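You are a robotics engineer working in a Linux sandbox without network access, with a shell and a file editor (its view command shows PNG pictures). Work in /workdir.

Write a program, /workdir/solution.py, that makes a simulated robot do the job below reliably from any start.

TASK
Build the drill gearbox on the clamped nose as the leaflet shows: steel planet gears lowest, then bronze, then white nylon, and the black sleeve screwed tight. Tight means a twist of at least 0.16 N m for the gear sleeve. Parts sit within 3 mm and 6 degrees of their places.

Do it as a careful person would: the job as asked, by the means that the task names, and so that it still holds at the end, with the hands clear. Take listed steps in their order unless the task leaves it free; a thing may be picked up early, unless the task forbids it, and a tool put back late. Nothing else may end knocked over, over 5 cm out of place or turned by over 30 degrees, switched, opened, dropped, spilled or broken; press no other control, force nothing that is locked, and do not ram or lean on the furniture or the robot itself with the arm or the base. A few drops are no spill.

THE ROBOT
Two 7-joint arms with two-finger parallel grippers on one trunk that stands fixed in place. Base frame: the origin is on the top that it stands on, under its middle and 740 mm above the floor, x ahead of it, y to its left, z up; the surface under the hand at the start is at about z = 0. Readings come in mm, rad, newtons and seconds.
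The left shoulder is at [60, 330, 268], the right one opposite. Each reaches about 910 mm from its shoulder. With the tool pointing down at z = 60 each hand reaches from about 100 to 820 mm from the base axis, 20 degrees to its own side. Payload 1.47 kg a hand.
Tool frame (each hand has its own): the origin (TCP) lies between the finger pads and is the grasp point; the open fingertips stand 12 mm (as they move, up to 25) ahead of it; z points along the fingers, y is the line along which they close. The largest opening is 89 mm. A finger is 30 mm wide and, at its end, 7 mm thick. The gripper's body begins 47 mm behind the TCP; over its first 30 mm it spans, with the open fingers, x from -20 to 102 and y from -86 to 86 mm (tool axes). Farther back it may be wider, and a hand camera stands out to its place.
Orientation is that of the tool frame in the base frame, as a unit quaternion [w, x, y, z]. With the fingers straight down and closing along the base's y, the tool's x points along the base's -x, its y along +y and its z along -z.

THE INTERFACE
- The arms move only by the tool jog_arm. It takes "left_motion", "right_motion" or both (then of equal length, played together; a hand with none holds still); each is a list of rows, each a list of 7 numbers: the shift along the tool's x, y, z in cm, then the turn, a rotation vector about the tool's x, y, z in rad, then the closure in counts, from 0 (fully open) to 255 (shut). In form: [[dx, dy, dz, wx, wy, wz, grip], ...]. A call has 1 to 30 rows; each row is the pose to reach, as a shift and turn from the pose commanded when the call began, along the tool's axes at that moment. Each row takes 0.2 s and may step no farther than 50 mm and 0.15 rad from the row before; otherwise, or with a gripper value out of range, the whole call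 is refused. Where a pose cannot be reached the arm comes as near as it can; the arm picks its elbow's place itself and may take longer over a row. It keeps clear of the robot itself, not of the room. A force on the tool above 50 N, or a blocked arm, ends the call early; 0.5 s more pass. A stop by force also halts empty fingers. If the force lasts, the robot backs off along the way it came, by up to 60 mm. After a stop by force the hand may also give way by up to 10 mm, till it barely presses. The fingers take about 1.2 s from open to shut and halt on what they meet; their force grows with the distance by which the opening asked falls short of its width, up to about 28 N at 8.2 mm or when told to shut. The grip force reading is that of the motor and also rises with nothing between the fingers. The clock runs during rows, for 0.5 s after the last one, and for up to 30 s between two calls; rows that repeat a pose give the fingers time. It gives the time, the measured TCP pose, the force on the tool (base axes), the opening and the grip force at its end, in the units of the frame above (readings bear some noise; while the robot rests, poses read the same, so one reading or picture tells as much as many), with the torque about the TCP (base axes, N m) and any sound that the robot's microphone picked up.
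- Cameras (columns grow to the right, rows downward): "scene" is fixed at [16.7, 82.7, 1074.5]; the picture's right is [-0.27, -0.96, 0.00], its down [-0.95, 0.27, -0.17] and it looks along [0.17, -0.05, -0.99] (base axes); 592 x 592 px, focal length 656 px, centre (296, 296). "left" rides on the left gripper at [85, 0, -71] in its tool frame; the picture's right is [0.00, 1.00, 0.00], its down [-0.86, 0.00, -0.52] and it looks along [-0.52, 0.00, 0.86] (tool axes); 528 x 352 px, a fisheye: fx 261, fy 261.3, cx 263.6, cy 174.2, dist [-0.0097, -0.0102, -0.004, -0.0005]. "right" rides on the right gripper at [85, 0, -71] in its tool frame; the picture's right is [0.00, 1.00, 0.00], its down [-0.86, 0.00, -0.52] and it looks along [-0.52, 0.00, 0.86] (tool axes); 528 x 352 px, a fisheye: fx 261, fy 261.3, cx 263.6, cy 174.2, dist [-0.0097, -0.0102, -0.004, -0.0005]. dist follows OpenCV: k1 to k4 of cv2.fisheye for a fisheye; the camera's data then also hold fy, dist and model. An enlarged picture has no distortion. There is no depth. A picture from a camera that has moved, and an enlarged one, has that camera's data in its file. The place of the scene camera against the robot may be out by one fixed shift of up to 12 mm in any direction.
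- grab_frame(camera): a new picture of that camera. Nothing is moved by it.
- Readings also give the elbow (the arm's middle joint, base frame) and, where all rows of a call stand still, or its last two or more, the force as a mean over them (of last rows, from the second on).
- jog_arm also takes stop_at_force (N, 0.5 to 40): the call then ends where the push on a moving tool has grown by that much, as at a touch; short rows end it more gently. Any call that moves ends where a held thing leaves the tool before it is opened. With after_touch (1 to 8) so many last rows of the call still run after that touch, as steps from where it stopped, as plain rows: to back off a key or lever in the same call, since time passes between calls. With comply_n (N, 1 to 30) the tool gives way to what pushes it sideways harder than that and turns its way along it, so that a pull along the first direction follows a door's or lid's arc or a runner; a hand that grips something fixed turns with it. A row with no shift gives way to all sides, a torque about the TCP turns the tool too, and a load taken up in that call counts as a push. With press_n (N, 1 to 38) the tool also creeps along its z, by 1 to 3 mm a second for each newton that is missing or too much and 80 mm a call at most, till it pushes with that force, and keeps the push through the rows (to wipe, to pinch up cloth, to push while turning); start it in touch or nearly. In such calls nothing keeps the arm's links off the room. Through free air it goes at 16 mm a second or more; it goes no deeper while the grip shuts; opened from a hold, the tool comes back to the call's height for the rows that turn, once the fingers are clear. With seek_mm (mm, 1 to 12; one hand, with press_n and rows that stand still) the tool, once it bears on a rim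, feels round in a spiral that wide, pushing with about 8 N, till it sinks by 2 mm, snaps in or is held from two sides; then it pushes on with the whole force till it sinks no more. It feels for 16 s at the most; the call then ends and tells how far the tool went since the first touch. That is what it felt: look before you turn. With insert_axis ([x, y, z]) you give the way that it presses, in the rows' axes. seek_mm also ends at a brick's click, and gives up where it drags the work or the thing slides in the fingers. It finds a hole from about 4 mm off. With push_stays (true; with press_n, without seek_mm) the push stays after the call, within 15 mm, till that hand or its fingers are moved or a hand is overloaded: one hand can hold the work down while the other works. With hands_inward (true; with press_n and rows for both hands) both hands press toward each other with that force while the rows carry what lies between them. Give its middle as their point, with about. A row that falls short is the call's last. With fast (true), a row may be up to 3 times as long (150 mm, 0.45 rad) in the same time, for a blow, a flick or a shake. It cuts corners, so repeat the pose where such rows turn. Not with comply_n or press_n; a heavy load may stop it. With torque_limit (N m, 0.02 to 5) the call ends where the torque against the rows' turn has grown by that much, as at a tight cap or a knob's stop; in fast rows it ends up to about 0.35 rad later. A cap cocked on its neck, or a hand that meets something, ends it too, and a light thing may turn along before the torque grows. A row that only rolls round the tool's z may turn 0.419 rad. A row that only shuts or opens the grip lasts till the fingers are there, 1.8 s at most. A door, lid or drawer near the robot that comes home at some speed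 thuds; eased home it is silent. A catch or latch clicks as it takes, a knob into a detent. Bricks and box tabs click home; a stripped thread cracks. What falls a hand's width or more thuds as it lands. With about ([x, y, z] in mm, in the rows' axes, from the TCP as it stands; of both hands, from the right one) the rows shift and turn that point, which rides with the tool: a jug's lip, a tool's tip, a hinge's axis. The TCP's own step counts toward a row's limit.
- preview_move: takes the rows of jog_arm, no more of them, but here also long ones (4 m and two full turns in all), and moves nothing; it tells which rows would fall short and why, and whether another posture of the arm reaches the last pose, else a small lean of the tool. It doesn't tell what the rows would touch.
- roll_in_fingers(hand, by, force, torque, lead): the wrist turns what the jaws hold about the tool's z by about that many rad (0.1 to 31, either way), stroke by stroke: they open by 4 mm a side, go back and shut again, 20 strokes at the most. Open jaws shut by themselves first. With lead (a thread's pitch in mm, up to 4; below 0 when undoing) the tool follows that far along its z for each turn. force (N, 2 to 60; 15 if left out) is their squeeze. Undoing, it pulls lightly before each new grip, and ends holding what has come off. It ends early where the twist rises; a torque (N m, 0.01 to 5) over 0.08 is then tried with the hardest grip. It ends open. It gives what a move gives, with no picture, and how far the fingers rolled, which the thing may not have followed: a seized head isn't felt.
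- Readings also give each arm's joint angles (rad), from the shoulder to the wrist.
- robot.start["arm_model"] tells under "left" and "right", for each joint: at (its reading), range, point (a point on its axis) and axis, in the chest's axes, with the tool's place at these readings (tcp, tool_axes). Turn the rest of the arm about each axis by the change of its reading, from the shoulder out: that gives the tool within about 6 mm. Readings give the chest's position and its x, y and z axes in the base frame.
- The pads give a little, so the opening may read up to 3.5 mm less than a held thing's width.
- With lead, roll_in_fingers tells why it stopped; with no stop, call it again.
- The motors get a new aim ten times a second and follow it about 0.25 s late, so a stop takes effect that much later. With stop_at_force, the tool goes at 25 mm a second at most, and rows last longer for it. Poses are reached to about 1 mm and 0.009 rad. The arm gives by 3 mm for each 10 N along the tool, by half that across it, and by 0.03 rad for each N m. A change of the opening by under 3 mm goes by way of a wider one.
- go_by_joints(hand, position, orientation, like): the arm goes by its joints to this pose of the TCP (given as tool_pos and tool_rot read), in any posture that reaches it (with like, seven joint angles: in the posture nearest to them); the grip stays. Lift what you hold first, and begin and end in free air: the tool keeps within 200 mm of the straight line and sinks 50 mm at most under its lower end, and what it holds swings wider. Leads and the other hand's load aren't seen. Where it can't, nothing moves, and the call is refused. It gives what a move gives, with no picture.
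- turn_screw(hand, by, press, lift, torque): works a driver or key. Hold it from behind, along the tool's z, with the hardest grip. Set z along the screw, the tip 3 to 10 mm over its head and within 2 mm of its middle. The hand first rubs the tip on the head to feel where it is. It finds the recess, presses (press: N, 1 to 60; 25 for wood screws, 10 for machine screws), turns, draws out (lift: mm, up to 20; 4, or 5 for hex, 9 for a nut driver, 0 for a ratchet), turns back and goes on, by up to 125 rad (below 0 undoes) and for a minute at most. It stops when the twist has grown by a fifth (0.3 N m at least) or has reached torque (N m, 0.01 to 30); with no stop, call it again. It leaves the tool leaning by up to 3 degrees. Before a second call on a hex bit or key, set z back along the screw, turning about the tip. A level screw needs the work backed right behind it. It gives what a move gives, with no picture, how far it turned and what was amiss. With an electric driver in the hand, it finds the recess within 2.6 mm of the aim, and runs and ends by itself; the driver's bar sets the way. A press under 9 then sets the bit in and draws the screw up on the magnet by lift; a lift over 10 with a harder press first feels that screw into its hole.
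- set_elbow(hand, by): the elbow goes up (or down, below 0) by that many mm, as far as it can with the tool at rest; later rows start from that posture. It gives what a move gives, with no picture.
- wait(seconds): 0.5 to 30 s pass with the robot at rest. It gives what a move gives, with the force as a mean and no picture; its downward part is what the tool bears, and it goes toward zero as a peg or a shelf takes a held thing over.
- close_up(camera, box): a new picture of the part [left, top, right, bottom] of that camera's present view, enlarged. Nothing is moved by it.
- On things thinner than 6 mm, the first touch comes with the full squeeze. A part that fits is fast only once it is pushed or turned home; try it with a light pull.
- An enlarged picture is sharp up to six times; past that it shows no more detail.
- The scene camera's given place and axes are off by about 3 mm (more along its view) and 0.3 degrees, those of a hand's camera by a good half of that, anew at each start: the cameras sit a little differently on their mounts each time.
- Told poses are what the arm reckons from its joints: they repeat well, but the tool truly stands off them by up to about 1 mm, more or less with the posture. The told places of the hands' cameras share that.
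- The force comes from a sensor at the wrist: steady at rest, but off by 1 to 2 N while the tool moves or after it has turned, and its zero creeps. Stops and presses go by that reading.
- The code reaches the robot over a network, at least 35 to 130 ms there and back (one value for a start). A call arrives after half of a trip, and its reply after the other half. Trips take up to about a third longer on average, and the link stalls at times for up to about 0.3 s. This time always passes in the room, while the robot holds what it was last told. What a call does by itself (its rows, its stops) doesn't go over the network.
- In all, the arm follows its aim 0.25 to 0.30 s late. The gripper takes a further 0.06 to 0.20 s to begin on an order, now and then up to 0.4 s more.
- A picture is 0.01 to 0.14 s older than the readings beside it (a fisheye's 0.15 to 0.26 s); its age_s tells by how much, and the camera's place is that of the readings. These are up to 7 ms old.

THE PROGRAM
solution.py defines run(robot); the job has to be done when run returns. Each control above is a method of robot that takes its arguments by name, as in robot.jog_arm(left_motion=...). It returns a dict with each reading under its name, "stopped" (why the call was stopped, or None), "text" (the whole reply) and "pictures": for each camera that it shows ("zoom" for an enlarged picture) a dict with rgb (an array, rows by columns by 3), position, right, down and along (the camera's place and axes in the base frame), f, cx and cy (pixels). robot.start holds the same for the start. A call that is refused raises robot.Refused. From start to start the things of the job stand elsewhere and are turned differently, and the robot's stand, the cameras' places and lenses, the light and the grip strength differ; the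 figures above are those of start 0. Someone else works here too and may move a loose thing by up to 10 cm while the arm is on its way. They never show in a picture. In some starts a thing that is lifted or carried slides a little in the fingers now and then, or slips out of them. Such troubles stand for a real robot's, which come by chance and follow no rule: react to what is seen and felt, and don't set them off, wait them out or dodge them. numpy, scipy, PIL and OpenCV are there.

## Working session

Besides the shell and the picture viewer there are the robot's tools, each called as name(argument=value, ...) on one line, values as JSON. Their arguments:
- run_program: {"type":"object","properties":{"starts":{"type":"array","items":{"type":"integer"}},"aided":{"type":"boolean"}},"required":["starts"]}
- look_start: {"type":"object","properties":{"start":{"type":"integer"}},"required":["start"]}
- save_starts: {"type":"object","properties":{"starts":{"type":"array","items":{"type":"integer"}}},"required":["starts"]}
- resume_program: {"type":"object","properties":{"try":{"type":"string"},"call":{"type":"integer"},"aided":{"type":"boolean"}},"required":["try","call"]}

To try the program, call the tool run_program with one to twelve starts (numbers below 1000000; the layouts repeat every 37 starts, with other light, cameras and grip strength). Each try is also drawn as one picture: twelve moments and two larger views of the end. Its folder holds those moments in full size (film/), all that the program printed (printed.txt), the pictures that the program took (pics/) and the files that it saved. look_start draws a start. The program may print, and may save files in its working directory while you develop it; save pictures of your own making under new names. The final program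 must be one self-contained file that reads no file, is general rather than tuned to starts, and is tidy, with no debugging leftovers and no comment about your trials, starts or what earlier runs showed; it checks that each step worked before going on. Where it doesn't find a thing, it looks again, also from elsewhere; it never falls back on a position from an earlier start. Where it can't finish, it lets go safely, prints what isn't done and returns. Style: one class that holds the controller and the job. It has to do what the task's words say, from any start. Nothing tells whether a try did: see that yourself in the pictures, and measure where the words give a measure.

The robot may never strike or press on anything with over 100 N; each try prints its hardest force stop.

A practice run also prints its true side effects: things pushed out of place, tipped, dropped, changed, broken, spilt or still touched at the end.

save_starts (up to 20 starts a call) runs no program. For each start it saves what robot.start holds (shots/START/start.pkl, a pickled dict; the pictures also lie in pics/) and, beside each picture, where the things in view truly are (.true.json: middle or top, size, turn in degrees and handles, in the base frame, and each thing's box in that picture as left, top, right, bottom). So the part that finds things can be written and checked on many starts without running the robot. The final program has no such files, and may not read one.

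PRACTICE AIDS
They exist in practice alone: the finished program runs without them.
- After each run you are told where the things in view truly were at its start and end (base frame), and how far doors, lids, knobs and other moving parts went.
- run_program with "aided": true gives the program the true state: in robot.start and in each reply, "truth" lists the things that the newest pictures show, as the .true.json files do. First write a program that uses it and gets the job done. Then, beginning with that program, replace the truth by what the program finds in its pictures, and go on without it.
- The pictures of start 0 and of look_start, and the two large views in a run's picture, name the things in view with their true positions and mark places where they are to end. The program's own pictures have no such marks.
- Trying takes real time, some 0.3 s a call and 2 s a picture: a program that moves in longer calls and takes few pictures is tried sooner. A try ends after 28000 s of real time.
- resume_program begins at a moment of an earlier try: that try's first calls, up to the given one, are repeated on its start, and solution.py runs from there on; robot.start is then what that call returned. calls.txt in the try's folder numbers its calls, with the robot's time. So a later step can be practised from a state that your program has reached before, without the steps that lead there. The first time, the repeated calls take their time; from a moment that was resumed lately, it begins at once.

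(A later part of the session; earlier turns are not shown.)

```bash
cd /workdir; cat src/1_geometry.py src/2_shapes.py src/3_arm.py
```

```text
"""Builds the drill gearbox on the clamped nose.

The hand cameras survey the bench, and every part is found by matching the edges of its shape.
Each part is then gripped, measured in the fingers, lowered onto its place under a force guard
and checked there. Lengths are in mm, angles in rad; a pose is a 4 x 4 matrix in the base frame.
"""
from functools import lru_cache, partial
from itertools import product
from types import SimpleNamespace

import cv2
import numpy as np
from scipy import ndimage
from scipy.linalg import block_diag
from scipy.optimize import linear_sum_assignment
from scipy.sparse.csgraph import dijkstra
from scipy.spatial.distance import cdist
from scipy.spatial.transform import Rotation

X, Y, Z = np.eye(3)
HANDS = ("left", "right")
Setback = RuntimeError


# ---------------------------------------------------------------- poses

def frame(position=(0, 0, 0), turn=(0, 0, 0)):
    """The pose (or poses) with this position and this rotation vector."""
    position, turn = np.broadcast_arrays(np.asarray(position, float), np.asarray(turn, float))
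    pose = np.zeros(position.shape[:-1] + (4, 4))
    rotation = Rotation.from_rotvec(turn.reshape(-1, 3).copy()).as_matrix()
    pose[..., :3, :3] = rotation.reshape(pose[..., :3, :3].shape)
    pose[..., :3, 3] = position
    pose[..., 3, 3] = 1
    return pose


def spin(axis, angle):
    """The pose (or poses) turned by an angle about an axis through the origin."""
    return frame(turn=np.multiply.outer(angle, axis))


def inverse(pose):
    return np.linalg.inv(pose)


def apply(pose, points):
    """Points given in the frame of one pose, in the base frame."""
    return points @ pose[:3, :3].T + pose[:3, 3]


def turn_of(pose):
    """The rotation vector of a pose (or poses)."""
    return Rotation.from_matrix(pose[..., :3, :3]).as_rotvec()


def moved(pose, shift, turn=(0, 0, 0), about=None):
    """A pose shifted along the base axes and turned about a point, by default its own origin."""
    about = pose[:3, 3] if about is None else about
    return frame(about + shift, turn) @ frame(-about) @ pose


def length(vectors):
    return np.linalg.norm(vectors, axis=-1)


def unit(vectors):
    return vectors / np.maximum(length(vectors), 1e-9)[..., None]


def wrap(angle):
    return (angle + np.pi) % (2 * np.pi) - np.pi


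def tilt_of(pose):
    """The angle between a pose's z axis and the vertical."""
    return np.arccos(np.clip(pose[..., 2, 2], -1, 1))


def leaning(pose, other):
    """The shortest turn that takes one pose's z axis to another's."""
    hinge = np.cross(pose[:3, 2], other[:3, 2])
    return unit(hinge) * np.arctan2(length(hinge), pose[:3, 2] @ other[:3, 2])


def alike(pose, other, shift, turn):
    """Whether two poses differ by less than a shift and a turn."""
    change = inverse(pose) @ other
    return length(change[:3, 3]) < shift and length(turn_of(change)) < turn


def lowest(poses, points):
    """The height of the lowest of some points that ride on a pose (or on each of some poses)."""
    return (poses[..., 2, :3] @ points.T).min(-1) + poses[..., 2, 3]


def among(thing, things):
    return any(thing is other for other in things)


def compass(count):
    """Evenly spaced angles round the circle."""
    return np.arange(count) * 2 * np.pi / count


def on_circle(radius, angle):
    return np.stack([radius * np.cos(angle), radius * np.sin(angle), 0 * angle], -1)


def between(start, end, step=40, swing=0.13):
    """Poses on the straight way from one pose to another, without the first."""
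    shift, turn = end[:3, 3] - start[:3, 3], turn_of(end @ inverse(start))
    count = int(max(length(shift) / step, length(turn) / swing)) + 1
    return [moved(start, shift * k / count, turn * k / count) for k in range(1, count + 1)]


# ---------------------------------------------------------------- shapes

def tube(radius, bottom, top, hole=0.0, at=(0, 0), edges="tbs", teeth=0):
    """An upright cylinder. Its edges that show: t(op), b(ottom), s(ides), r(ibs), and T and B of its hole."""
    wall = rim = on_circle(radius, compass(48))
    if teeth:
        angle = (compass(teeth)[:, None] + 2 * np.pi / teeth * np.array([-0.372, -0.155, 0.155, 0.372])).ravel()
        wall, rim = on_circle(radius - 0.8, angle), on_circle(radius - np.tile([1.6, 0, 0, 1.6], teeth), angle)
    rims = [rim, on_circle(hole, compass(48))] if hole else [rim]
    return SimpleNamespace(row=[*at[:2], (bottom + top) / 2, radius, radius, (top - bottom) / 2, radius, hole or -1e3],
                           wall=wall + [*at[:2], 0], rims=[rim + [*at[:2], 0] for rim in rims], bottom=bottom, top=top, edges=edges)


def brick(xs, ys, zs, edges="tbs"):
    """A box between these limits."""
    limits = np.sort([xs, ys, zs], axis=1)
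    rim = np.array([[xs[i], ys[j], 0.0] for i, j in ((0, 0), (1, 0), (1, 1), (0, 1))])
    return SimpleNamespace(row=[*limits.mean(1), *np.ptp(limits, axis=1) / 2, 1e3, -1e3],
                           wall=rim, rims=[rim], bottom=limits[2, 0], top=limits[2, 1], edges=edges)


def trace(rim, spacing):
    """Evenly spaced points along a closed polygon, and its direction at each."""
    sides = np.roll(rim, -1, 0) - rim
    ends = np.cumsum(length(sides))
    count = max(6, int(ends[-1] / spacing))
    along = (np.arange(count) + 0.5) * ends[-1] / count
    side = np.searchsorted(ends, along)
    direction = unit(sides)[side]
    return rim[side] + sides[side] - direction * (ends[side] - along)[:, None], direction


def skin(solids, spacing):
    """Points on the walls of solids."""
    points = []
    for solid in solids:
        rim = trace(solid.wall, spacing)[0]
        rim = np.vstack([rim, solid.wall]) if len(solid.wall) == 4 else rim
        levels = np.linspace(solid.bottom, solid.top, int((solid.top - solid.bottom) / spacing) + 2)
        points += [rim + Z * level for level in levels]
    return np.vstack(points)


def make_shape(solids, folds=0, rough=None, low=False, **facts):
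    """A shape that looks the same so many times in a turn (0: it is round); rough is its look from afar.
    Parts may stand on one that is low."""
    points = skin(solids, 6)
    middle = Z * (points[:, 2].min() + points[:, 2].max()) / 2
    return SimpleNamespace(solids=solids, rows=np.array([solid.row for solid in solids]), skin=points,
                           folds=folds, rough=rough, low=low, traced={}, middle=middle, size=length(points - middle).max(), **facts)


def distance(shape, pose, points):
    """How far points are from a shape at least; below 0 inside it."""
    rows = shape.rows
    local = apply(inverse(pose), points)[..., None, :] - rows[:, :3]
    beyond = np.abs(local) - rows[:, 3:6]
    box = length(np.maximum(beyond, 0)) + np.minimum(beyond.max(-1), 0)
    radial = length(local[..., :2])
    return np.maximum(box, np.maximum(radial - rows[:, 6], rows[:, 7] - radial)).min(-1)


def hidden(shape, pose, points, eye, slack):
    """Which points the shape, shrunk by slack, hides from an eye; the eye's own housing doesn't count."""
    rows, into = shape.rows, inverse(pose)
    start = apply(into, points)
    ray = (apply(into, eye) - start)[:, None] + 1e-9
    start = start[:, None] - rows[:, :3]
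    half = np.maximum(rows[:, 3:6] - slack, 0.01) * np.sign(ray)
    enter = np.maximum(((-half - start) / ray).max(-1), 0)
    leave = np.minimum(((half - start) / ray).min(-1), 1 - 40 / length(ray))
    start, ray = start[..., :2], ray[..., :2]
    nearest = np.clip(-(start * ray).sum(-1) / (ray * ray).sum(-1), enter, leave)
    closest, first, last = (length(start + ray * t[..., None]) for t in (nearest, enter, leave))
    walled = (closest < rows[:, 6] - slack) & (np.maximum(first, last) > rows[:, 7] + slack)
    return ((enter < leave) & walled).any(-1)


def plate(bottom, top):
    """A planet carrier's plate with its three pins."""
    solids = [tube(19.17, bottom, top - 0.65), tube(18.25, top - 0.65, top, edges="")]
    for place in PINS:
        solids += [tube(2.5, top, top + 7.5, at=place, edges="ts"), tube(1.2, top + 7.5, top + 8.95, at=place, edges="t")]
    return solids


def plate_top(shape):
    """The level on which the gears of a spindle or a carrier lie."""
    return shape.solids[2].top


def part(solids, width, hold, bite, entry, enough, **facts):
    """A part, upright on its underside. The fingers close on it to width, at the level hold, with their
    tips bite beyond that. It meets its mate entry above its seat, and may be let go enough above it."""
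    return make_shape(solids, width=width, hold=hold, bite=bite, entry=entry, enough=enough, **facts)


PINS = on_circle(13.27, compass(3))
SHAPES = {
    "gear": part([tube(7.96, 0, 9, hole=2.7, teeth=18, edges="tT")], 14, 6.8, 3.6, 8.6, 5.5, folds=18, low=True,
                 rough=make_shape([tube(7.2, 0, 9, hole=2.7, edges="tbsTB")])),
    "carrier": part([tube(6, 0, 9.6, edges="b"), *plate(9.6, 12.9)], 38, 11.3, 4, 9, 5.5, folds=3,
                    rough=make_shape([tube(6, 0, 9.6, edges="b"), tube(19, 9.6, 12.6)])),
    "spindle": part([tube(6, 0, 40, edges="bs"), *plate(40, 44.4)], 38, 42, 6, 40, 32, folds=3,
                    rough=make_shape([tube(6, 0, 40, edges="bs"), tube(19, 40, 44.1)])),
    "ring": part([tube(24.65, 0, 41.2, hole=20.5, edges="bsB"), tube(24.6, 41.2, 43, hole=22.95, edges="tT")], 49, 33, 10, 40, 3),
    "washer": part([tube(22, 0, 1.2, hole=8, edges="tT")], 44, 0.6, 3, 2, 7),
    "motor": part([tube(6, 0, 10, edges=""), tube(24.6, 10, 13, edges="bs"), tube(23.5, 13, 14, edges="t"),
                   tube(18.75, 14, 28, edges="bs"), tube(19, 28, 56.2), tube(18.75, 56.2, 69.8, edges="ts"),
                   tube(16.65, 69.8, 71.6, edges="t"), tube(6.6, 71.6, 74.3, edges="t"),
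                   tube(14, 71.6, 76, hole=12, edges="")], 38, 50, 11, 10, 2),
    "sleeve": part([tube(28.8, 0, 55, hole=25, edges="bsB"), tube(28.5, 55, 57.8, hole=19.4, edges="tT")], 57.5, 54, 4, 118, 12),
    "nose": make_shape([tube(23.9, 59.8, 62, hole=8.28, edges="tT"), tube(24.9, 51.4, 59.8, hole=6.17, edges="T"),
                        tube(28.35, 46, 51.4), tube(24.2, 13, 36, edges="s"), tube(17, 0, 46, edges="")]),
    "clamp": make_shape([brick((-34, 34), (-34, 34), (0, 12.5)), brick((-12, 12), (-58, 58), (0, 3.5), edges="t"),
                         *(tube(4.8, 3.5, 7, at=(0, y), edges="t") for y in (-46, 46)), tube(24, 12.5, 36, edges=""),
                         brick((-30, -24), (-6, 6), (20, 33), edges=""), tube(25, 36, 62, edges="")], folds=2, low=True),
    "block": make_shape([brick((-109, 109), (-109, 29), (0, 12)), tube(13, 12, 25.3, edges=""),
                         tube(6, 25.3, 29.5, edges=""), tube(13, 12, 55, hole=7, at=(-80, 0), edges="tsT"),
                         tube(13, 12, 24, hole=7, at=(-80, -80), edges="tT"), tube(13, 12, 24, hole=7, at=(0, -80), edges="tT"),
                         tube(16, 12, 24.5, hole=7.3, at=(80, -40), edges="tT")], folds=1, low=True),
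    "tray": make_shape([brick((-90, 90), (-55, 55), (0, 28))]),
    "leaflet": make_shape([brick((-3, 200), (-216, 216), (0, 330))]),
}
WASHER_HOLE = make_shape([tube(22, 0, 1.2, hole=8, edges="T")], entry=2)
GEAR_ON_EDGE = make_shape([tube(7.96, 0, 9, hole=2.7, teeth=18, edges="tbrTB")], folds=18, rough=make_shape(
    [tube(7.4, 0, 9, hole=2.7, edges="tbs"), *(tube(0.2, 1, 8, at=at, edges="s") for at in on_circle(7.5, compass(12)))]))
TRUNK = make_shape([tube(50, 0, 45, edges=""), brick((-36, 36), (-36, 36), (45, 90)), brick((-110, 73), (-27, 27), (82, 108)),
                    tube(38, 82, 112, at=(-75, 0))])
FAR_SIDE = 650
POLE = np.linspace([-5, 0, 100], [-135, 0, 700], 30)
ARM_FOOT = make_shape([tube(68, 0, 130), tube(78, 130, 330), brick((-100, -40), (-30, 30), (0, 60))])


def fingertip(width):
    """How far the fingertips stand ahead of the TCP at an opening."""
    return np.interp(width, [13, 25, 38, 44, 57, 68.8, 88.8], [25.4, 25.2, 24.3, 23.7, 21.7, 19, 12.3])


def closure(width):
    """The gripper's order for an opening."""
    return float(np.interp(width, [-0.8, 8.1, 18.9, 36.6, 54, 72.2, 88.8], [255, 230, 200, 150, 100, 50, 0]))


@lru_cache(maxsize=None)
def gripper(width):
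    """The hand with its camera in the tool frame, at an opening in whole mm."""
    tip, pad = fingertip(width), width / 2
    knuckle = np.interp(width, [16, 38, 57, 89], [59, 68, 76, 86])
    fingers, body = [], []
    for side in (-1, 1):
        fingers += [brick((-15, 15), (side * pad, side * (pad + thick)), (tip - back - 12, tip - back))
                    for back, thick in ((0, 8.5), (12, 11), (24, 14))]
        body += [brick((-14, 14), (side * pad, side * (pad + 20)), (-50, tip - 36)),
                 brick((-8, 8), (side * pad, side * (pad + 18 + knuckle) / 2), (-60, tip - 48)),
                 brick((-8, 8), (side * 45, side * knuckle), (-80, tip - 58))]
    body += [brick((-24, 24), (-52, 52), (-80, -47)), brick((-32, 32), (-52, 52), (-120, -80)),
             brick((-38, 38), (-50, 50), (-160, -120)), tube(42, -250, -160),
             brick((-56, -32), (-22, 22), (-120, -77)), brick((72, 103), (-15, 15), (-101, -62)),
             brick((36, 80), (-7, 7), (-126, -88))]
    shape = make_shape(fingers + body)
    shape.skin = np.vstack([skin(fingers, 4), skin(body, 12)])
    shape.corners = skin(fingers + body, 100)
    shape.coarse = np.vstack([skin(fingers, 13), skin(body, 30)])
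    return shape


# ---------------------------------------------------------------- arm kinematics

ELBOW_UP = np.array([0, 0, 0, 2.2, 0, 0.8, 0])
ROWS_A_RAD = np.array([12, 12, 5, 11, 7, 9, 8])
JOINTS_FROM = np.array([-2.6, -1.7, -3, 0.6, -2.2, 0.25, -2.8])
JOINTS_TO = np.array([2.6, 1.9, 3, 3.1, 2.2, 2.7, 2.8])


def arm_model(start, hand):
    """An arm's joints in the base frame."""
    told = start["arm_model"][hand]
    chest = frame(start["chest position"], turn_of(np.transpose(start["chest axes"])))
    tool = frame(told["tcp"], turn_of(np.transpose(told["tool_axes"])))
    return SimpleNamespace(at=np.array(told["at"]), limits=np.array(told["range"]), tool=chest @ tool,
                           points=apply(chest, np.array(told["point"])),
                           axes=unit(np.array(told["axis"]) @ chest[:3, :3].T))


def forward(arm, joints):
    """For rows of joint angles: the tool's poses, and the joints' places and axes."""
    pose, places, axes = np.tile(np.eye(4), (len(joints), 1, 1)), [], []
    for point, axis, angle in zip(arm.points, arm.axes, (joints - arm.at).T):
        places.append(pose[:, :3, :3] @ point + pose[:, :3, 3])
        axes.append(pose[:, :3, :3] @ axis)
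        pose = pose @ frame(point, np.outer(angle, axis)) @ frame(-point)
    return pose @ arm.tool, np.stack(places, 1), np.stack(axes, 1)


def solve(arm, poses, seed=None):
    """Elbow-up joint angles for tool poses, and whether each lies well inside the joints' limits."""
    poses = np.reshape(poses, (-1, 4, 4))
    joints = np.zeros((len(poses), 7)) + (ELBOW_UP if seed is None else seed)
    if seed is None:
        wrist = poses[:, :3, 3] - 240 * poses[:, :3, 2] - arm.points[0]
        joints[:, 0] = arm.axes[0, 2] * np.arctan2(wrist[:, 1], wrist[:, 0])
        rest = inverse(forward(arm, joints)[0]) @ poses
        joints[:, 6] = np.arctan2(rest[:, 1, 0] - rest[:, 0, 1], rest[:, 0, 0] + rest[:, 1, 1])
    for _ in range(14):
        tool, places, axes = forward(arm, joints)
        error = np.hstack([(poses - tool)[:, :3, 3] / 300, turn_of(poses @ inverse(tool))])
        if np.abs(error).max() < 1e-4:
            break
        slopes = np.concatenate([np.cross(axes, tool[:, None, :3, 3] - places) / 300, axes], -1)
        slopes[:, 2] = 0
        step = slopes @ np.linalg.solve(slopes.transpose(0, 2, 1) @ slopes + 1e-3 * np.eye(6), error[..., None])
        joints += step[..., 0] / np.maximum(1, np.abs(step).max(1) / 0.4)
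    if seed is None:
        joints[:, 6] = wrap(joints[:, 6])
    inside = (joints > np.maximum(arm.limits[:, 0], JOINTS_FROM)) & (joints < np.minimum(arm.limits[:, 1], JOINTS_TO))
    return joints, (length(error) < 3e-3) & inside.all(1)


def limbs(arm, joints):
    """For rows of joint angles: the middles of balls that fill the arm from shoulder to wrist."""
    tool, places, axes = forward(arm, joints)
    shoulder = places[:, [1]] + axes[:, [1]] * np.array([[-70], [70]])
    chain = np.concatenate([shoulder, places[:, [1, 2, 3, 4, 6]], (tool[:, :3, 3] - 200 * tool[:, :3, 2])[:, None]], 1)
    share = np.linspace(0, 1, 6)[:, None]
    return (chain[:, :-1, None] + np.diff(chain, axis=1)[:, :, None] * share).reshape(len(joints), -1, 3)


def glide(corners, step):
    """Rows of joint angles along straight lines through corners, about so many rows of a move apart."""
    return np.vstack([np.linspace(a, b, int(length((b - a) * ROWS_A_RAD) / step) + 2) for a, b in zip(corners, corners[1:])])


def stations(arm, ends, postures):
    """Joint angles through which a way between two poses may lead: round about both, and high up."""
    found = []
    for pose, posture in zip(ends, postures):
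        ways = unit(np.vstack([Z, -pose[:3, 2], Z - pose[:3, 2], on_circle(1, compass(8)) + 0.1 * Z, on_circle(1, compass(8)) + 1.2 * Z]))
        shifts = np.vstack([ways * 45, ways * 110, ways[:3] * 180, ways[:3] * 260])
        joints, reached = solve(arm, frame(shifts) @ pose, posture)
        found.append(joints[reached])
    first, last = postures
    for share, (reach, height) in product((0, 0.5, 1), ((260, 60), (400, 60), (330, 180))):
        swing = (first + (last - first) * share)[0] * arm.axes[0, 2]
        aloft = solve(arm, frame(arm.points[0] + on_circle(reach, swing) + Z * height) @ spin(X, np.pi))[0][0]
        found.append([[*aloft[:6], roll] for roll in np.linspace(first[6], last[6], 3)])
    return np.vstack(found)


def shortest_way(nodes, free):
    """The corners of the shortest way from the first of some rows of joint angles to the second, or None."""
    nodes = np.vstack([nodes[:2], nodes[2:][free(nodes[2:])]])
    costs = cdist(nodes * ROWS_A_RAD, nodes * ROWS_A_RAD) + 1
    for end in (0, 1):
        heading = unit((nodes - nodes[end]) * ROWS_A_RAD) / ROWS_A_RAD
        blocked = ~free(nodes[end] + heading * 0.5) | ~free(nodes[end] + heading * np.minimum(costs[:, [end]] - 1, 2))
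        costs[end, blocked] = costs[blocked, end] = np.inf
    passed = set()
    for _ in range(400):
        before = dijkstra(costs, indices=1, return_predecessors=True)[1]
        if before[0] < 0:
            break
        way = [0]
        while way[-1] != 1:
            way.append(before[way[-1]])
        for edge in zip(way, way[1:]):
            if edge not in passed and not all(free(glide(nodes[list(edge)], step)).all() for step in (2.5, 0.4)):
                costs[edge] = costs[edge[::-1]] = np.inf
                break
            passed.add(edge)
        else:
            return nodes[way]
    return None


def parking(arm):
    """The tool's pose while an arm waits, out on its own side."""
    shoulder = arm.points[0]
    return frame(shoulder + Z * 60) @ spin(Z, np.sign(shoulder[1]) * 0.95) @ frame(X * 390) @ spin(X, np.pi)


def other_than(hand):
    return HANDS[hand == "left"]
```

```bash
cd /workdir; cat src/4_vision.py src/5_constants.py 
```

```text
# ---------------------------------------------------------------- seeing

CAMERA = frame((85, 0, -71)) @ spin(Y, -0.5421) @ spin(Z, np.pi / 2)
BODY_MARGIN = 8
WAY_MARGIN = 14


def make_view(picture, tool, correction, width):
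    """A picture with its camera's data, the tool's pose and the fingers' opening."""
    axes = np.array([picture["right"], picture["down"], picture["along"]])
    return SimpleNamespace(rgb=np.float32(picture["rgb"]), eye=picture["position"] + correction, axes=axes,
                           f=picture["f"], centre=np.array([picture["cx"], picture["cy"]]) - 0.5,
                           tool=tool, hand=gripper(round(width)), fields={})


def project(view, points):
    local = (points - view.eye) @ view.axes.T
    return local[..., :2] / np.maximum(local[..., 2:], 1) * view.f + view.centre


def scale_at(view, point):
    """Pixels to a millimetre at a point."""
    return view.f / max((point - view.eye) @ view.axes[2], 1)


def in_picture(view, pixels, border=2):
    return ((pixels > border) & (pixels < np.array(view.rgb.shape[1::-1]) - 1 - border)).all(-1)


def pick_pixels(image, pixels):
    """An image's values at pixels; beyond it, those at its border."""
    columns, rows = (np.clip(pixels[..., k] + 0.5, 0, image.shape[1 - k] - 1).astype(np.int32) for k in (0, 1))
    return image[rows, columns]


def edge_field(view, blur):
    """For each pixel, the edge's direction (its doubled angle, as a complex number), long where it is distinct."""
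    blur = 1.4 ** max(round(np.log(blur) / np.log(1.4)), -1)
    if blur not in view.fields:
        tone = cv2.GaussianBlur(np.log(view.rgb + 20), (0, 0), blur)
        across, down = (cv2.Sobel(tone, cv2.CV_32F, 1 - k, k, scale=np.hypot(blur, 1) / 8) for k in (0, 1))
        xx, yy, xy = ((a * b).sum(-1) for a, b in ((across, across), (down, down), (across, down)))
        field = (xx - yy + 2j * xy) / (xx + yy + 0.06 ** 2)
        view.fields[blur] = np.pad(field[1:-1, 1:-1], 1).astype(np.complex64)
    return view.fields[blur]


def busy_at(view, points):
    """Whether a view has sharp edges about each of some points."""
    scale = scale_at(view, points.reshape(-1, 3).mean(0))
    edges = np.float32(np.abs(edge_field(view, 0.8 * scale)) > 0.6)
    return pick_pixels(cv2.blur(edges, (round(4.5 * scale),) * 2), project(view, points)) > 0.25


def rim_points(shape, spacing):
    """Points on the shape's top and bottom edges, with the edges' directions."""
    if spacing not in shape.traced:
        lines = [np.hstack(trace(rim + Z * level, spacing)) for solid in shape.solids
                 for mark, level in (("t", solid.top), ("b", solid.bottom)) for rim, marks in zip(solid.rims, (mark, mark.upper()))
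                 if marks in solid.edges]
        for solid in (solid for solid in shape.solids if "r" in solid.edges):
            lines += [np.hstack([solid.rims[0] + Z * level, np.tile(Z, (len(solid.rims[0]), 1))])
                      for level in np.linspace(solid.bottom, solid.top, 5)[1:-1]]
        shape.traced[spacing] = np.vstack([np.zeros((0, 6)), *lines])
    return shape.traced[spacing]


def outline(view, shape, pose, spacing, blockers=()):
    """The points of a shape's edges that a view shows, and each edge's normal in the picture."""
    eye = apply(inverse(pose), view.eye)
    lines = [rim_points(shape, spacing)]
    for solid in shape.solids:
        if "s" in solid.edges:
            rays = (solid.rims[0] - eye) @ [1, 1j, 0]
            bearings = np.angle(rays / rays.mean())
            count = int((solid.top - solid.bottom) / spacing) + 1
            levels = solid.bottom + (np.arange(count) + 0.5) * (solid.top - solid.bottom) / count
            if np.ptp(bearings) < 2:
                lines += [np.column_stack([np.tile(solid.rims[0][k, :2], (count, 1)), levels, np.tile(Z, (count, 1))])
                          for k in (bearings.argmin(), bearings.argmax())]
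    lines = np.vstack(lines)
    points, directions = apply(pose, lines[:, :3]), lines[:, 3:] @ pose[:3, :3].T
    pixels = project(view, points)
    tangents = project(view, points + 0.1 * directions) - pixels
    seen = ~hidden(shape, pose, points, view.eye, 0.15) & (length(tangents) > 0.025 * scale_at(view, pose[:3, 3]))
    for other, place in blockers:
        seen[seen] = ~hidden(other, place, points[seen], view.eye, 0.15)
    return points[seen], unit(tangents[seen]) @ [[0, -1], [1, 0]]


def scan(view, shape, pose, shifts, grain, blockers=()):
    """How well a shape's edges match a view, for each shift of its pose; grain is the misfit borne, in mm."""
    points, normals = outline(view, shape, pose, max(round(shape.size / 7, 1), 0.8), blockers)
    field = edge_field(view, grain * scale_at(view, pose[:3, 3]))
    local = np.float32((points - view.eye) @ view.axes.T) + np.float32(shifts @ view.axes.T)[:, None]
    pixels = local[..., :2] / local[..., 2:] * np.float32(view.f) + np.float32(view.centre)
    return (pick_pixels(field, pixels) @ np.complex64((normals @ [1, -1j]) ** 2)).real / max(len(points), 20)


def edge_offsets(view, points, normals, reach):
    """How far along its normal the picture's edge lies from each point (mm), how that changes as the
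    point moves, how distinct the edge is, and toward which side it gets darker."""
    local = (points - view.eye) @ view.axes.T
    scale = view.f / local[:, 2]
    span = max(reach * scale.mean(), 1.5)
    blur = max(0.6, round(span / 6))
    if ("smooth", blur) not in view.fields:
        view.fields["smooth", blur] = cv2.GaussianBlur(view.rgb, (0, 0), blur)
    step = span / 8
    offsets = np.arange(-10, 11) * step
    pixels = project(view, points)
    grid = np.float32(pixels[:, None] + normals[:, None] * offsets[:, None])
    lead = np.float32(normals[:, None] * max(step, 0.7))
    ahead, behind = (cv2.remap(view.fields["smooth", blur], grid + sign * lead, None, cv2.INTER_LINEAR) for sign in (1, -1))
    contrast = length(ahead - behind) / np.sqrt(length(ahead + behind) + 60)
    agreement = (pick_pixels(edge_field(view, blur), grid) * (normals @ [1, -1j])[:, None] ** 2).real
    before, here, after = contrast[:, :-2], contrast[:, 1:-1], contrast[:, 2:]
    merit = (here > before) * (here >= after) * np.maximum(agreement[:, 1:-1], 0) * np.sqrt(here) / (1 + (offsets[1:-1] / span) ** 2)
    best = (np.arange(len(points)), merit.argmax(1))
    peak = 0.5 * (before - after)[best] / np.minimum((before - 2 * here + after)[best], -1e-6)
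    distinct = (merit[best] > 0) * np.maximum(agreement[:, 1:-1][best], 0) * in_picture(view, pixels, span + 2)
    slopes = np.column_stack([normals, -(normals * local[:, :2]).sum(1) / local[:, 2]]) @ view.axes
    darker = ((behind - ahead).sum(-1) / (behind + ahead + 1).sum(-1))[:, 1:-1][best]
    return (offsets[1:-1][best[1]] + np.clip(peak, -1, 1) * step) / scale, slopes, distinct, np.tanh(6 * darker) / scale


def refine(views, shape, pose, doubt, reaches, blockers=(), basis=np.eye(3), expected=None):
    """Fits a shape's pose to the edges in views. Returns it with the share of its edges that are there.

    doubt is how far it may be from the expected pose: three shifts and three turns, along the axes of
    basis. Bright faces bleed a little into dark ones; by how much is fitted along with the pose.
    """
    expected = pose if expected is None else expected
    axes = block_diag(basis, basis, 1)
    stiffness = axes @ np.diag(1 / np.square([*doubt, 0.3])) @ axes.T
    support = 0.0
    for reach in reaches:
        middle, rows = apply(pose, shape.middle), []
        for view in views:
            points, normals = outline(view, shape, pose, max(round(shape.size / 25, 1), 0.3), [*blockers, (view.hand, view.tool)])
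            if len(points):
                offsets, slopes, distinct, darker = edge_offsets(view, points, normals, reach)
                rows.append(np.column_stack([slopes, np.cross(points - middle, slopes), darker, offsets, distinct]))
        if not rows:
            return pose, 0.0
        slopes, offsets, distinct = np.hsplit(np.vstack(rows), [7, 8])
        noise = max(reach / 4, 0.6 / scale_at(views[0], middle))
        gone = np.array([*(middle - apply(expected, shape.middle)), *leaning(expected, pose), 0])
        step = np.zeros((7, 1))
        for widen in (4, 2, 1, 1):
            weights = distinct / (1 + ((offsets - slopes @ step) / (noise * widen)) ** 2)
            pull = slopes.T * weights.T * 60 / max(len(slopes), 60) / noise ** 2
            step = np.linalg.solve(pull @ slopes + stiffness, pull @ offsets - stiffness @ gone[:, None])
        pose = moved(pose, step[:3, 0], step[3:6, 0], middle)
        support = float((np.minimum(2 * distinct, 1) * (np.abs(offsets - slopes @ step) < 2 * noise)).sum() / max(len(slopes), 60))
    return pose, support


def spread(reach, step, across=X, along=Y):
    """Shifts on a square grid."""
    ticks = np.arange(-int(reach / step), int(reach / step) + 1) * step
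    return (ticks[:, None, None] * across + ticks[:, None] * along).reshape(-1, 3)


def best_match(view, shape, poses, shifts, grain, blockers=()):
    """The best of some poses at the best of some shifts, with its score."""
    scores = np.array([scan(view, shape, pose, shifts, grain, blockers) for pose in poses])
    which, where = np.unravel_index(scores.argmax(), scores.shape)
    return moved(poses[which], shifts[where]), float(scores.max())


def looks(shape, pose):
    """The shape by which a part in a pose is made out, and the simpler one by which it is first looked for."""
    shape = GEAR_ON_EDGE if shape.folds > 3 and abs(pose[2, 2]) < 0.4 else shape
    return shape, shape.rough or shape


def locate(view, shape, guesses, shifts, doubt, blockers=(), basis=np.eye(3)):
    """Finds a shape in a close view near one of some poses. Returns its pose and the share of its edges seen."""
    cover = [*blockers, (view.hand, view.tool)]
    shape, rough = looks(shape, guesses[0])
    pose, _ = best_match(view, rough, guesses, shifts, 0.7, cover)
    reaches = (2, 1.2, 0.7, 0.4, 0.3)
    if shape is GEAR_ON_EDGE:
        swung = [moved(pose, [0, 0, 0], Z * swing, apply(pose, shape.middle)) for swing in np.arange(-0.3, 0.31, 0.06)]
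        pose, _ = best_match(view, rough, swung, spread(1.5, 0.5), 0.4, cover)
    if shape.folds > 2:
        toothed = shape.folds > 3
        count, grain = (6, 0.25) if toothed else (20, 0.6)
        turned = pose @ spin(Z, compass(count) / shape.folds)
        pose, _ = best_match(view, shape, turned, spread(5 * grain, grain, *view.axes[:2]), grain, cover)
        reaches = (0.5, 0.4, 0.3, 0.2) if toothed else reaches
    return refine([view], shape, pose, doubt, reaches, blockers, basis, guesses[0])


# ---------------------------------------------------------------- maps of the bench

CELL = 4
BENCH = np.stack(np.meshgrid(np.arange(-160.0, 720, CELL), np.arange(-720.0, 720, CELL), 0, indexing="ij"), -1)[:, :, 0]


def cover(wanted, reach, least):
    """The middles of patches of the bench that take in its wanted cells, but for those with fewer than least."""
    wanted, spots, side = wanted.copy(), [], 2 * round(reach / CELL) + 1

    def around(cell):
        return np.abs(BENCH - cell).max(-1) < side * CELL / 2

    while wanted.any():
        counts = cv2.boxFilter(np.float32(wanted), -1, (side, side), normalize=False, borderType=cv2.BORDER_CONSTANT)
        first = around(BENCH[wanted][BENCH[wanted][:, 1].argmin()])
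        patch = wanted & around(BENCH[first][counts[first].argmax()])
        cells = BENCH[patch]
        if len(cells) >= least:
            spots.append(cells[length(cells - (cells.min(0) + cells.max(0)) / 2).argmin()])
        wanted &= ~patch
    return spots


def pad(mask, reach):
    """A mask grown by so many cells (or shrunk, below 0)."""
    return ndimage.distance_transform_edt(~mask) <= reach if reach > 0 else ndimage.distance_transform_edt(mask) > -reach


def hull_of_largest(mask):
    labels = ndimage.label(mask)[0]
    largest = labels == np.bincount(labels[mask], minlength=1).argmax()
    corners = cv2.convexHull(np.argwhere(largest)[:, ::-1].astype(np.int32))
    return cv2.fillConvexPoly(np.zeros(mask.shape, np.uint8), corners, 1) > 0


def rectangles(votes, xs, ys, margins, turn):
    """Poses at which a rectangle with these limits holds votes above 0, and its margins along x and y hold
    votes below 0, with a score up to 1. It is turned by no more than turn. The best come first."""
    ticks = np.arange(-240.0, 241, CELL)
    grid = np.stack(np.meshgrid(ticks, ticks, 0, indexing="ij"), -1)[:, :, 0]
    angles, scores = np.arange(-turn, turn, 0.025), []
    for angle in angles:
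        x, y = np.moveaxis(apply(spin(Z, -angle), grid)[..., :2], -1, 0)
        inside = (x > xs[0]) & (x < xs[1]) & (y > ys[0]) & (y < ys[1])
        beside = ~inside & (x > xs[0] - margins[0]) & (x < xs[1] + margins[1]) & (y > ys[0] - margins[2]) & (y < ys[1] + margins[2])
        scores.append(cv2.filter2D(votes, -1, np.float32(inside / inside.sum() - beside / beside.sum()) / 2, borderType=cv2.BORDER_CONSTANT))
    best, which = np.max(scores, 0), np.argmax(scores, 0)
    peaks = np.argwhere((best == ndimage.maximum_filter(best, round(1.6 * np.ptp(ys) / CELL))) & (best > 0))
    found = [(float(best[i, j]), frame(BENCH[i, j], Z * angles[which[i, j]])) for i, j in peaks]
    return sorted(found, key=lambda pair: -pair[0])


@lru_cache(maxsize=None)
def rests(kind):
    """The ways in which a kind of thing may rest on the bench, with its middle over the origin."""
    shape, ways = SHAPES[kind], []
    for tilt, count in RESTS.get(kind, [(0, 1)]):
        poses = spin(Z, compass(count)) @ spin(Y, tilt) @ frame(-shape.middle)
        ways.append(frame(-Z * lowest(poses[0], shape.skin)) @ poses)
    return ways


def along_rays(view, points, level):
    """The points at a level that a view shows in line with these."""
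    rays = points - view.eye
    return view.eye + rays * ((level - view.eye[2]) / rays[..., 2])[..., None]


LET_GO = 6
LIFT = 10
MOST_LEAN = 1.1
SEEN = 0.4
MISSES = [(0, 0), (0, 0), (0, 0.9), (0, -0.9), (0.7, 0), (-0.7, 0), (0, 1.8), (0, -1.8)]
SEAT_LEVELS = {"spindle": 22.6, "ring": 62, "washer": 41.2, "motor": 33, "sleeve": 54, "gear": 0, "carrier": 0}
HOVER = {"spindle": 12, "gear": 13, "carrier": 25, "ring": 12, "washer": 25, "motor": 25, "sleeve": 12}


RESTS = {"gear": [(0, 1), (np.pi / 2, 15)], "carrier": [(0, 1), (0.3, 8), (0.56, 16), (np.pi, 1)],
         "spindle": [(0, 1), (1.26, 36), (np.pi, 1)], "motor": [(0, 1), (1.67, 36), (1.35, 36), (1, 36), (np.pi, 1)],
         "ring": [(0, 1), (np.pi / 2, 36), (np.pi, 1)], "sleeve": [(0, 1), (np.pi / 2, 36), (np.pi, 1)]}
COUNTS = {"motor": 1, "sleeve": 1, "ring": 1, "washer": 1, "spindle": 1, "carrier": 2, "gear": 9}
STEPS = [("spindle", None), *[("gear", "steel")] * 3, ("carrier", None), *[("gear", "bronze")] * 3, ("carrier", None),
         *[("gear", "nylon")] * 3, ("ring", None), ("washer", None), ("motor", None), ("sleeve", None)]
ABOVE_ALL = 240
ABOVE_PARTS = 80
TIPS_UPRIGHT = {"gear": (0, 0.3, 0.55), "carrier": (0, 0.56, 1, 1.3)}
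TIGHT = 0.3
THREAD = 5
```

```bash
cd /workdir; cat src/6_controller.py
```

```text
# ---------------------------------------------------------------- the controller and the job

class GearboxBuilder:
    def __init__(self, robot):
        self.robot = robot
        self.readings = robot.start
        self.arms = {hand: arm_model(robot.start, hand) for hand in HANDS}
        self.order = {hand: closure(robot.start[f"{hand}_gripper_width"]) for hand in HANDS}
        self.mount = {hand: np.zeros(3) for hand in HANDS}
        self.offset = {hand: np.zeros(3) for hand in HANDS}
        self.load = {hand: None for hand in HANDS}
        self.parked = {hand: self.links(hand) for hand in HANDS}
        self.commanded = {hand: self.tool(hand) for hand in HANDS}
        self.working = set(HANDS)
        self.things = []
        self.floor = ABOVE_ALL
        self.sides = [-np.inf, np.inf]
        self.nose = self.clamp = self.mat = None
        self.bearing = 0
        self.traces = []
        self.steps = list(STEPS)

    # ------------------------------------------------------------ readings

    def call(self, control, **arguments):
        try:
            reply = getattr(self.robot, control)(**arguments)
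        except self.robot.Refused as refusal:
            self.commanded = {hand: self.tool(hand) for hand in HANDS}
            raise Setback(f"a call was refused ({refusal})") from refusal
        if "left_tool_pos" in reply:
            self.readings = reply
        return reply

    def tool(self, hand):
        w, x, y, z = self.readings[f"{hand}_tool_rot"]
        return frame(self.readings[f"{hand}_tool_pos"] - self.offset[hand], Rotation.from_quat([x, y, z, w]).as_rotvec())

    def joints(self, hand):
        return solve(self.arms[hand], self.tool(hand), self.readings[f"{hand}_joint angles"])[0][0]

    def links(self, hand):
        return limbs(self.arms[hand], np.array([self.readings[f"{hand}_joint angles"]]))[0]

    def opening(self, hand):
        return self.readings[f"{hand}_gripper_width"]

    # ------------------------------------------------------------ clearance

    def room(self, hand, points, skip=()):
        """How far points are from the bench's things and from the robot's fixed parts and other arm."""
        flat = points.reshape(-1, 3)
        gap = np.minimum(FAR_SIDE - flat[:, 0], 60)
        bodies = [(thing.shape, thing.pose, 0) for thing in self.things if not among(thing, skip)]
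        bodies += [(ARM_FOOT, frame(arm.points[0] * [1, 1, 0]), BODY_MARGIN + 6 * (side == hand)) for side, arm in self.arms.items()]
        bodies += [(TRUNK, frame(), BODY_MARGIN)]
        for shape, pose, margin in bodies:
            near = length(flat - apply(pose, shape.middle)) < shape.size + margin + 25
            if near.any():
                gap[near] = np.minimum(gap[near], distance(shape, pose, flat[near]) - margin)
        high = flat[:, 2] > 70
        if high.any():
            gap[high] = np.minimum(gap[high], self.room_aloft(hand, flat[high]))
        return gap.reshape(points.shape[:-1])

    def room_aloft(self, hand, points):
        """How far points are from the other arm, parked, and from the camera pole."""
        balls = self.parked[other_than(hand)]
        return np.minimum(cdist(points, balls).min(1) - 78, cdist(points, POLE).min(1) - 22) - BODY_MARGIN

    def arm_room(self, hand, joints):
        """For rows of joint angles: how far the arm's links keep off the other arm and the pole."""
        balls = limbs(self.arms[hand], joints)
        return self.room_aloft(hand, balls.reshape(-1, 3)).reshape(len(joints), -1).min(1) - 42

    def clearance(self, hand, poses, points, skip=()):
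        """For each tool pose: how near these points of the tool frame come to anything but the bench.

        What stands to the sides of the job's things isn't known, so the hand stays high there.
        """
        poses = np.reshape(poses, (-1, 4, 4))
        points = points @ poses[:, :3, :3].transpose(0, 2, 1) + poses[:, None, :3, 3]
        within = np.minimum(points[..., 1] - self.sides[0], self.sides[1] - points[..., 1])
        return np.minimum(self.room(hand, points, skip), np.maximum(within, points[..., 2] - 200)).min(1)

    # ------------------------------------------------------------ motion

    def follow(self, hand, poses, rest=0, **guards):
        """Takes the tool through poses, and holds the last for some rows. Tells why it stopped, if it did."""
        poses = list(poses) + list(poses[-1:]) * rest
        while poses:
            batch, poses = poses[:30], poses[30:]
            steps = inverse(self.commanded[hand]) @ np.array(batch)
            rows = np.column_stack([steps[:, :3, 3] / 10, turn_of(steps), np.full(len(steps), self.order[hand])])
            reply = self.call("jog_arm", **{f"{hand}_motion": rows.tolist()}, **guards)
            short = "out of reach" in reply["text"] and not alike(self.tool(hand), batch[-1], 2, 0.02)
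            stopped = reply["stopped"] or ("out of reach" if short else None)
            self.commanded[hand] = self.tool(hand) if stopped else batch[-1]
            if stopped:
                return stopped
        return None

    def move(self, hand, goal, step=30, rest=2, **guards):
        return self.follow(hand, between(self.commanded[hand], goal, step), rest, **guards)

    def grip(self, hand, width):
        self.order[hand] = closure(width)
        self.call("jog_arm", **{f"{hand}_motion": [[0, 0, 0, 0, 0, 0, self.order[hand]]]})

    def way_to(self, hand, goal, width=0):
        """Tool poses that lead through free air to a goal, or None. But for its ends, the way stays above the floor."""
        arm, load = self.arms[hand], self.load[hand]
        points = gripper(round(max(width, self.opening(hand)))).coarse
        if load:
            points = np.vstack([points, apply(load.in_hand, load.shape.skin)])
        ends, postures = np.array([self.tool(hand), goal]), np.array([self.joints(hand), solve(arm, goal)[0][0]])
        gaps, lows = self.clearance(hand, ends, points) - 1, lowest(ends, points) - 2
        arm_gap = min(self.arm_room(hand, postures).min() - 3, 0)

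        def free(joints, margin):
            poses = forward(arm, joints)[0]
            apart = poses[:, None, :3, 3] - ends[:, :3, 3]
            gap = np.minimum((gaps + 0.07 * length(apart)).min(1), margin)
            low = np.minimum((lows + np.maximum(length(apart[..., :2]) - 30, 0)).min(1), self.floor)
            return (self.clearance(hand, poses, points) > gap) & (lowest(poses, points) > low) & (self.arm_room(hand, joints) > arm_gap)

        corners = postures if free(glide(postures, 0.4), WAY_MARGIN).all() else None
        for margin in (WAY_MARGIN, 5, 1.5):
            if corners is None:
                corners = shortest_way(np.vstack([postures, stations(arm, ends, postures)]), partial(free, margin=margin))
        if corners is None:
            return None
        poses = forward(arm, glide(corners, 0.15))[0]
        pace = np.clip(self.clearance(hand, poses[1:], points) / WAY_MARGIN, 0.3, 1)
        steps = np.maximum(length(np.diff(poses[:, :3, 3], axis=0)) / 36, length(turn_of(poses[1:] @ inverse(poses[:-1]))) / 0.115)
        rows = np.unique(np.floor(np.append(0, np.cumsum(steps / pace))), return_index=True)[1][1:]
        return [*poses[rows], goal]

    def go(self, hand, goal, width=None):
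        """Goes through free air to a pose, setting the opening on the way."""
        for _ in range(3):
            way = self.way_to(hand, goal, width or 0)
            if way is None:
                raise Setback("there is no free way for the hand")
            if width is not None:
                self.order[hand] = closure(width)
            stopped = self.follow(hand, way, rest=3)
            if stopped:
                raise Setback(f"the hand was stopped on its way ({stopped})")
            if alike(self.tool(hand), goal, 2.5, 0.03):
                return
            self.commanded[hand] = self.tool(hand)
        raise Setback("the arm falls short")

    def park(self, hand):
        if hand in self.working:
            self.go(hand, parking(self.arms[hand]))
            self.parked[hand] = self.links(hand)
            self.working.discard(hand)

    def travel(self, hand, goal, width=None):
        """Parks the other arm, then goes to a pose."""
        self.park(other_than(hand))
        self.working.add(hand)
        self.go(hand, goal, width)

    def effort(self, hand, joints):
        """What it costs to reach rows of joint angles: the way there, and being near a joint's end."""
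        way = np.abs(joints - self.readings[f"{hand}_joint angles"])[:, [0, 6]] @ [0.1, 0.06]
        cramped = np.maximum(joints[:, 3] - 2.95, 0) + np.maximum(0.9 - joints[:, 3], 0) + np.maximum(np.abs(joints[:, 6]) - 2.3, 0)
        return way + cramped + 0.1 * (hand not in self.working)

    # ------------------------------------------------------------ pictures

    def picture(self, hand, point, radius):
        """An enlarged picture of the ball with this radius round a point."""
        lens = self.robot.start["pictures"][hand]
        right, down, along = apply(inverse(self.tool(hand) @ CAMERA), point)
        off_axis = np.arctan2(np.hypot(right, down), along)
        middle = [lens["cx"], lens["cy"]] + lens["f"] * off_axis * unit(np.array([right, down]))
        half = np.clip(lens["f"] * np.arctan2(radius, length([right, down, along])), 44, 170)
        middle = np.clip(middle, half, np.array(lens["rgb"].shape[1::-1]) - half)
        reply = self.call("close_up", camera=hand, box=[*(middle - half).tolist(), *(middle + half).tolist()])
        tool = self.tool(hand)
        view = make_view(reply["pictures"]["zoom"], tool, tool[:3, :3] @ self.mount[hand] - self.offset[hand], self.opening(hand))
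        view.links = np.vstack([self.links(hand)[:-12], self.links(other_than(hand))])
        return view

    def shows(self, view, points, things=(), margin=7):
        """Which points a view shows, with neither the robot nor these things before them."""
        seen = in_picture(view, project(view, points), 8)
        bodies = [(view.hand, view.tool, 3), (TRUNK, frame(), 7), *((thing.shape, thing.pose, margin) for thing in things)]
        for shape, pose, grown in bodies + [(ARM_FOOT, frame(arm.points[0] * [1, 1, 0]), 5) for arm in self.arms.values()]:
            seen[seen] = ~hidden(shape, pose, points[seen], view.eye, -grown)
        for balls, radius in ((view.links, 65), (POLE, 26)):
            rays = unit(points[seen] - view.eye)
            along = np.maximum(rays @ (balls - view.eye).T, 0)
            seen[seen] = (length(balls - view.eye) ** 2 - along ** 2).min(1) > radius ** 2
        return seen

    def blockers(self, point, skip=()):
        """The shapes and poses of the things that may hide what is at a point."""
        return [(thing.shape, thing.pose) for thing in self.things if not among(thing, skip)
                and length(apply(thing.pose, thing.shape.middle) - point) < thing.shape.size + 90]

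    def look(self, point, radius, away, slant, hands=HANDS, bearing=None):
        """Takes a picture of a point from so far away, slanting by about so much from the vertical."""
        turn, slants = (grid.ravel() for grid in np.meshgrid(compass(24), np.arange(0, 1.1, 0.15)))
        tools = frame(point) @ spin(Z, turn) @ spin(Y, slants) @ frame(Z * away) @ spin(Y, -0.27) @ spin(X, np.pi) @ frame(-CAMERA[:3, 3])
        choices, tries = [], 3
        for hand in hands:
            joints, reached = solve(self.arms[hand], tools)
            across = -point[1] * np.sign(self.arms[hand].points[0, 1])
            costs = 2 * np.abs(slants - slant) + self.effort(hand, joints) + max(across - 60, 0) / 150
            if bearing is not None:
                costs += np.abs(wrap(turn - bearing))
            choices += [(costs[k], hand, k, joints[k]) for k in np.flatnonzero(reached)]
        for _, hand, k, joints in sorted(choices, key=lambda choice: choice[0]):
            sight = point + unit(apply(tools[k], CAMERA[:3, 3]) - point) * np.arange(45, away, 10)[:, None]
            if (self.clearance(hand, tools[k], gripper(89).coarse)[0] > 20 and self.arm_room(hand, joints[None])[0] > 0
                    and lowest(tools[k], gripper(89).corners) > self.floor and self.room(hand, sight).min() > 0):
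                try:
                    self.travel(hand, tools[k], 89)
                    return self.picture(hand, point, radius)
                except Setback:
                    tries -= 1
                    if not tries:
                        break
        return None

    def calibrate(self, hand):
        """Finds how the camera sits on its mount from looks all round the nose. Returns how far off this arm has the nose."""
        rows, seen = [], []
        outward = np.angle((self.nose.pose[:3, 3] - self.arms[hand].points[0]) @ [1, 1j, 0])
        for bearing in (-1.9, 0, 1.9):
            view = self.look(apply(self.nose.pose, Z * 55), 36, 165, 0.45, [hand], outward + bearing)
            if view:
                pose, support = locate(view, self.nose.shape, [self.nose.pose], spread(9, 1), [4, 4, 4, 0.003, 0.003, 0.01])
                if support > 0.5:
                    rows.append(np.hstack([np.eye(3)[:, :2], -view.tool[:3, :3]]))
                    seen.append(pose[:3, 3] - self.nose.pose[:3, 3])
        if not rows:
            raise Setback("the nose isn't where it was seen")
        rows, seen = np.vstack(rows), np.concatenate(seen)
        found = np.linalg.solve(rows.T @ rows + np.diag([0, 0, 0.02, 0.02, 0.02]), rows.T @ seen)
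        self.mount[hand] += found[2:]
        return np.array([*found[:2], 0])
```

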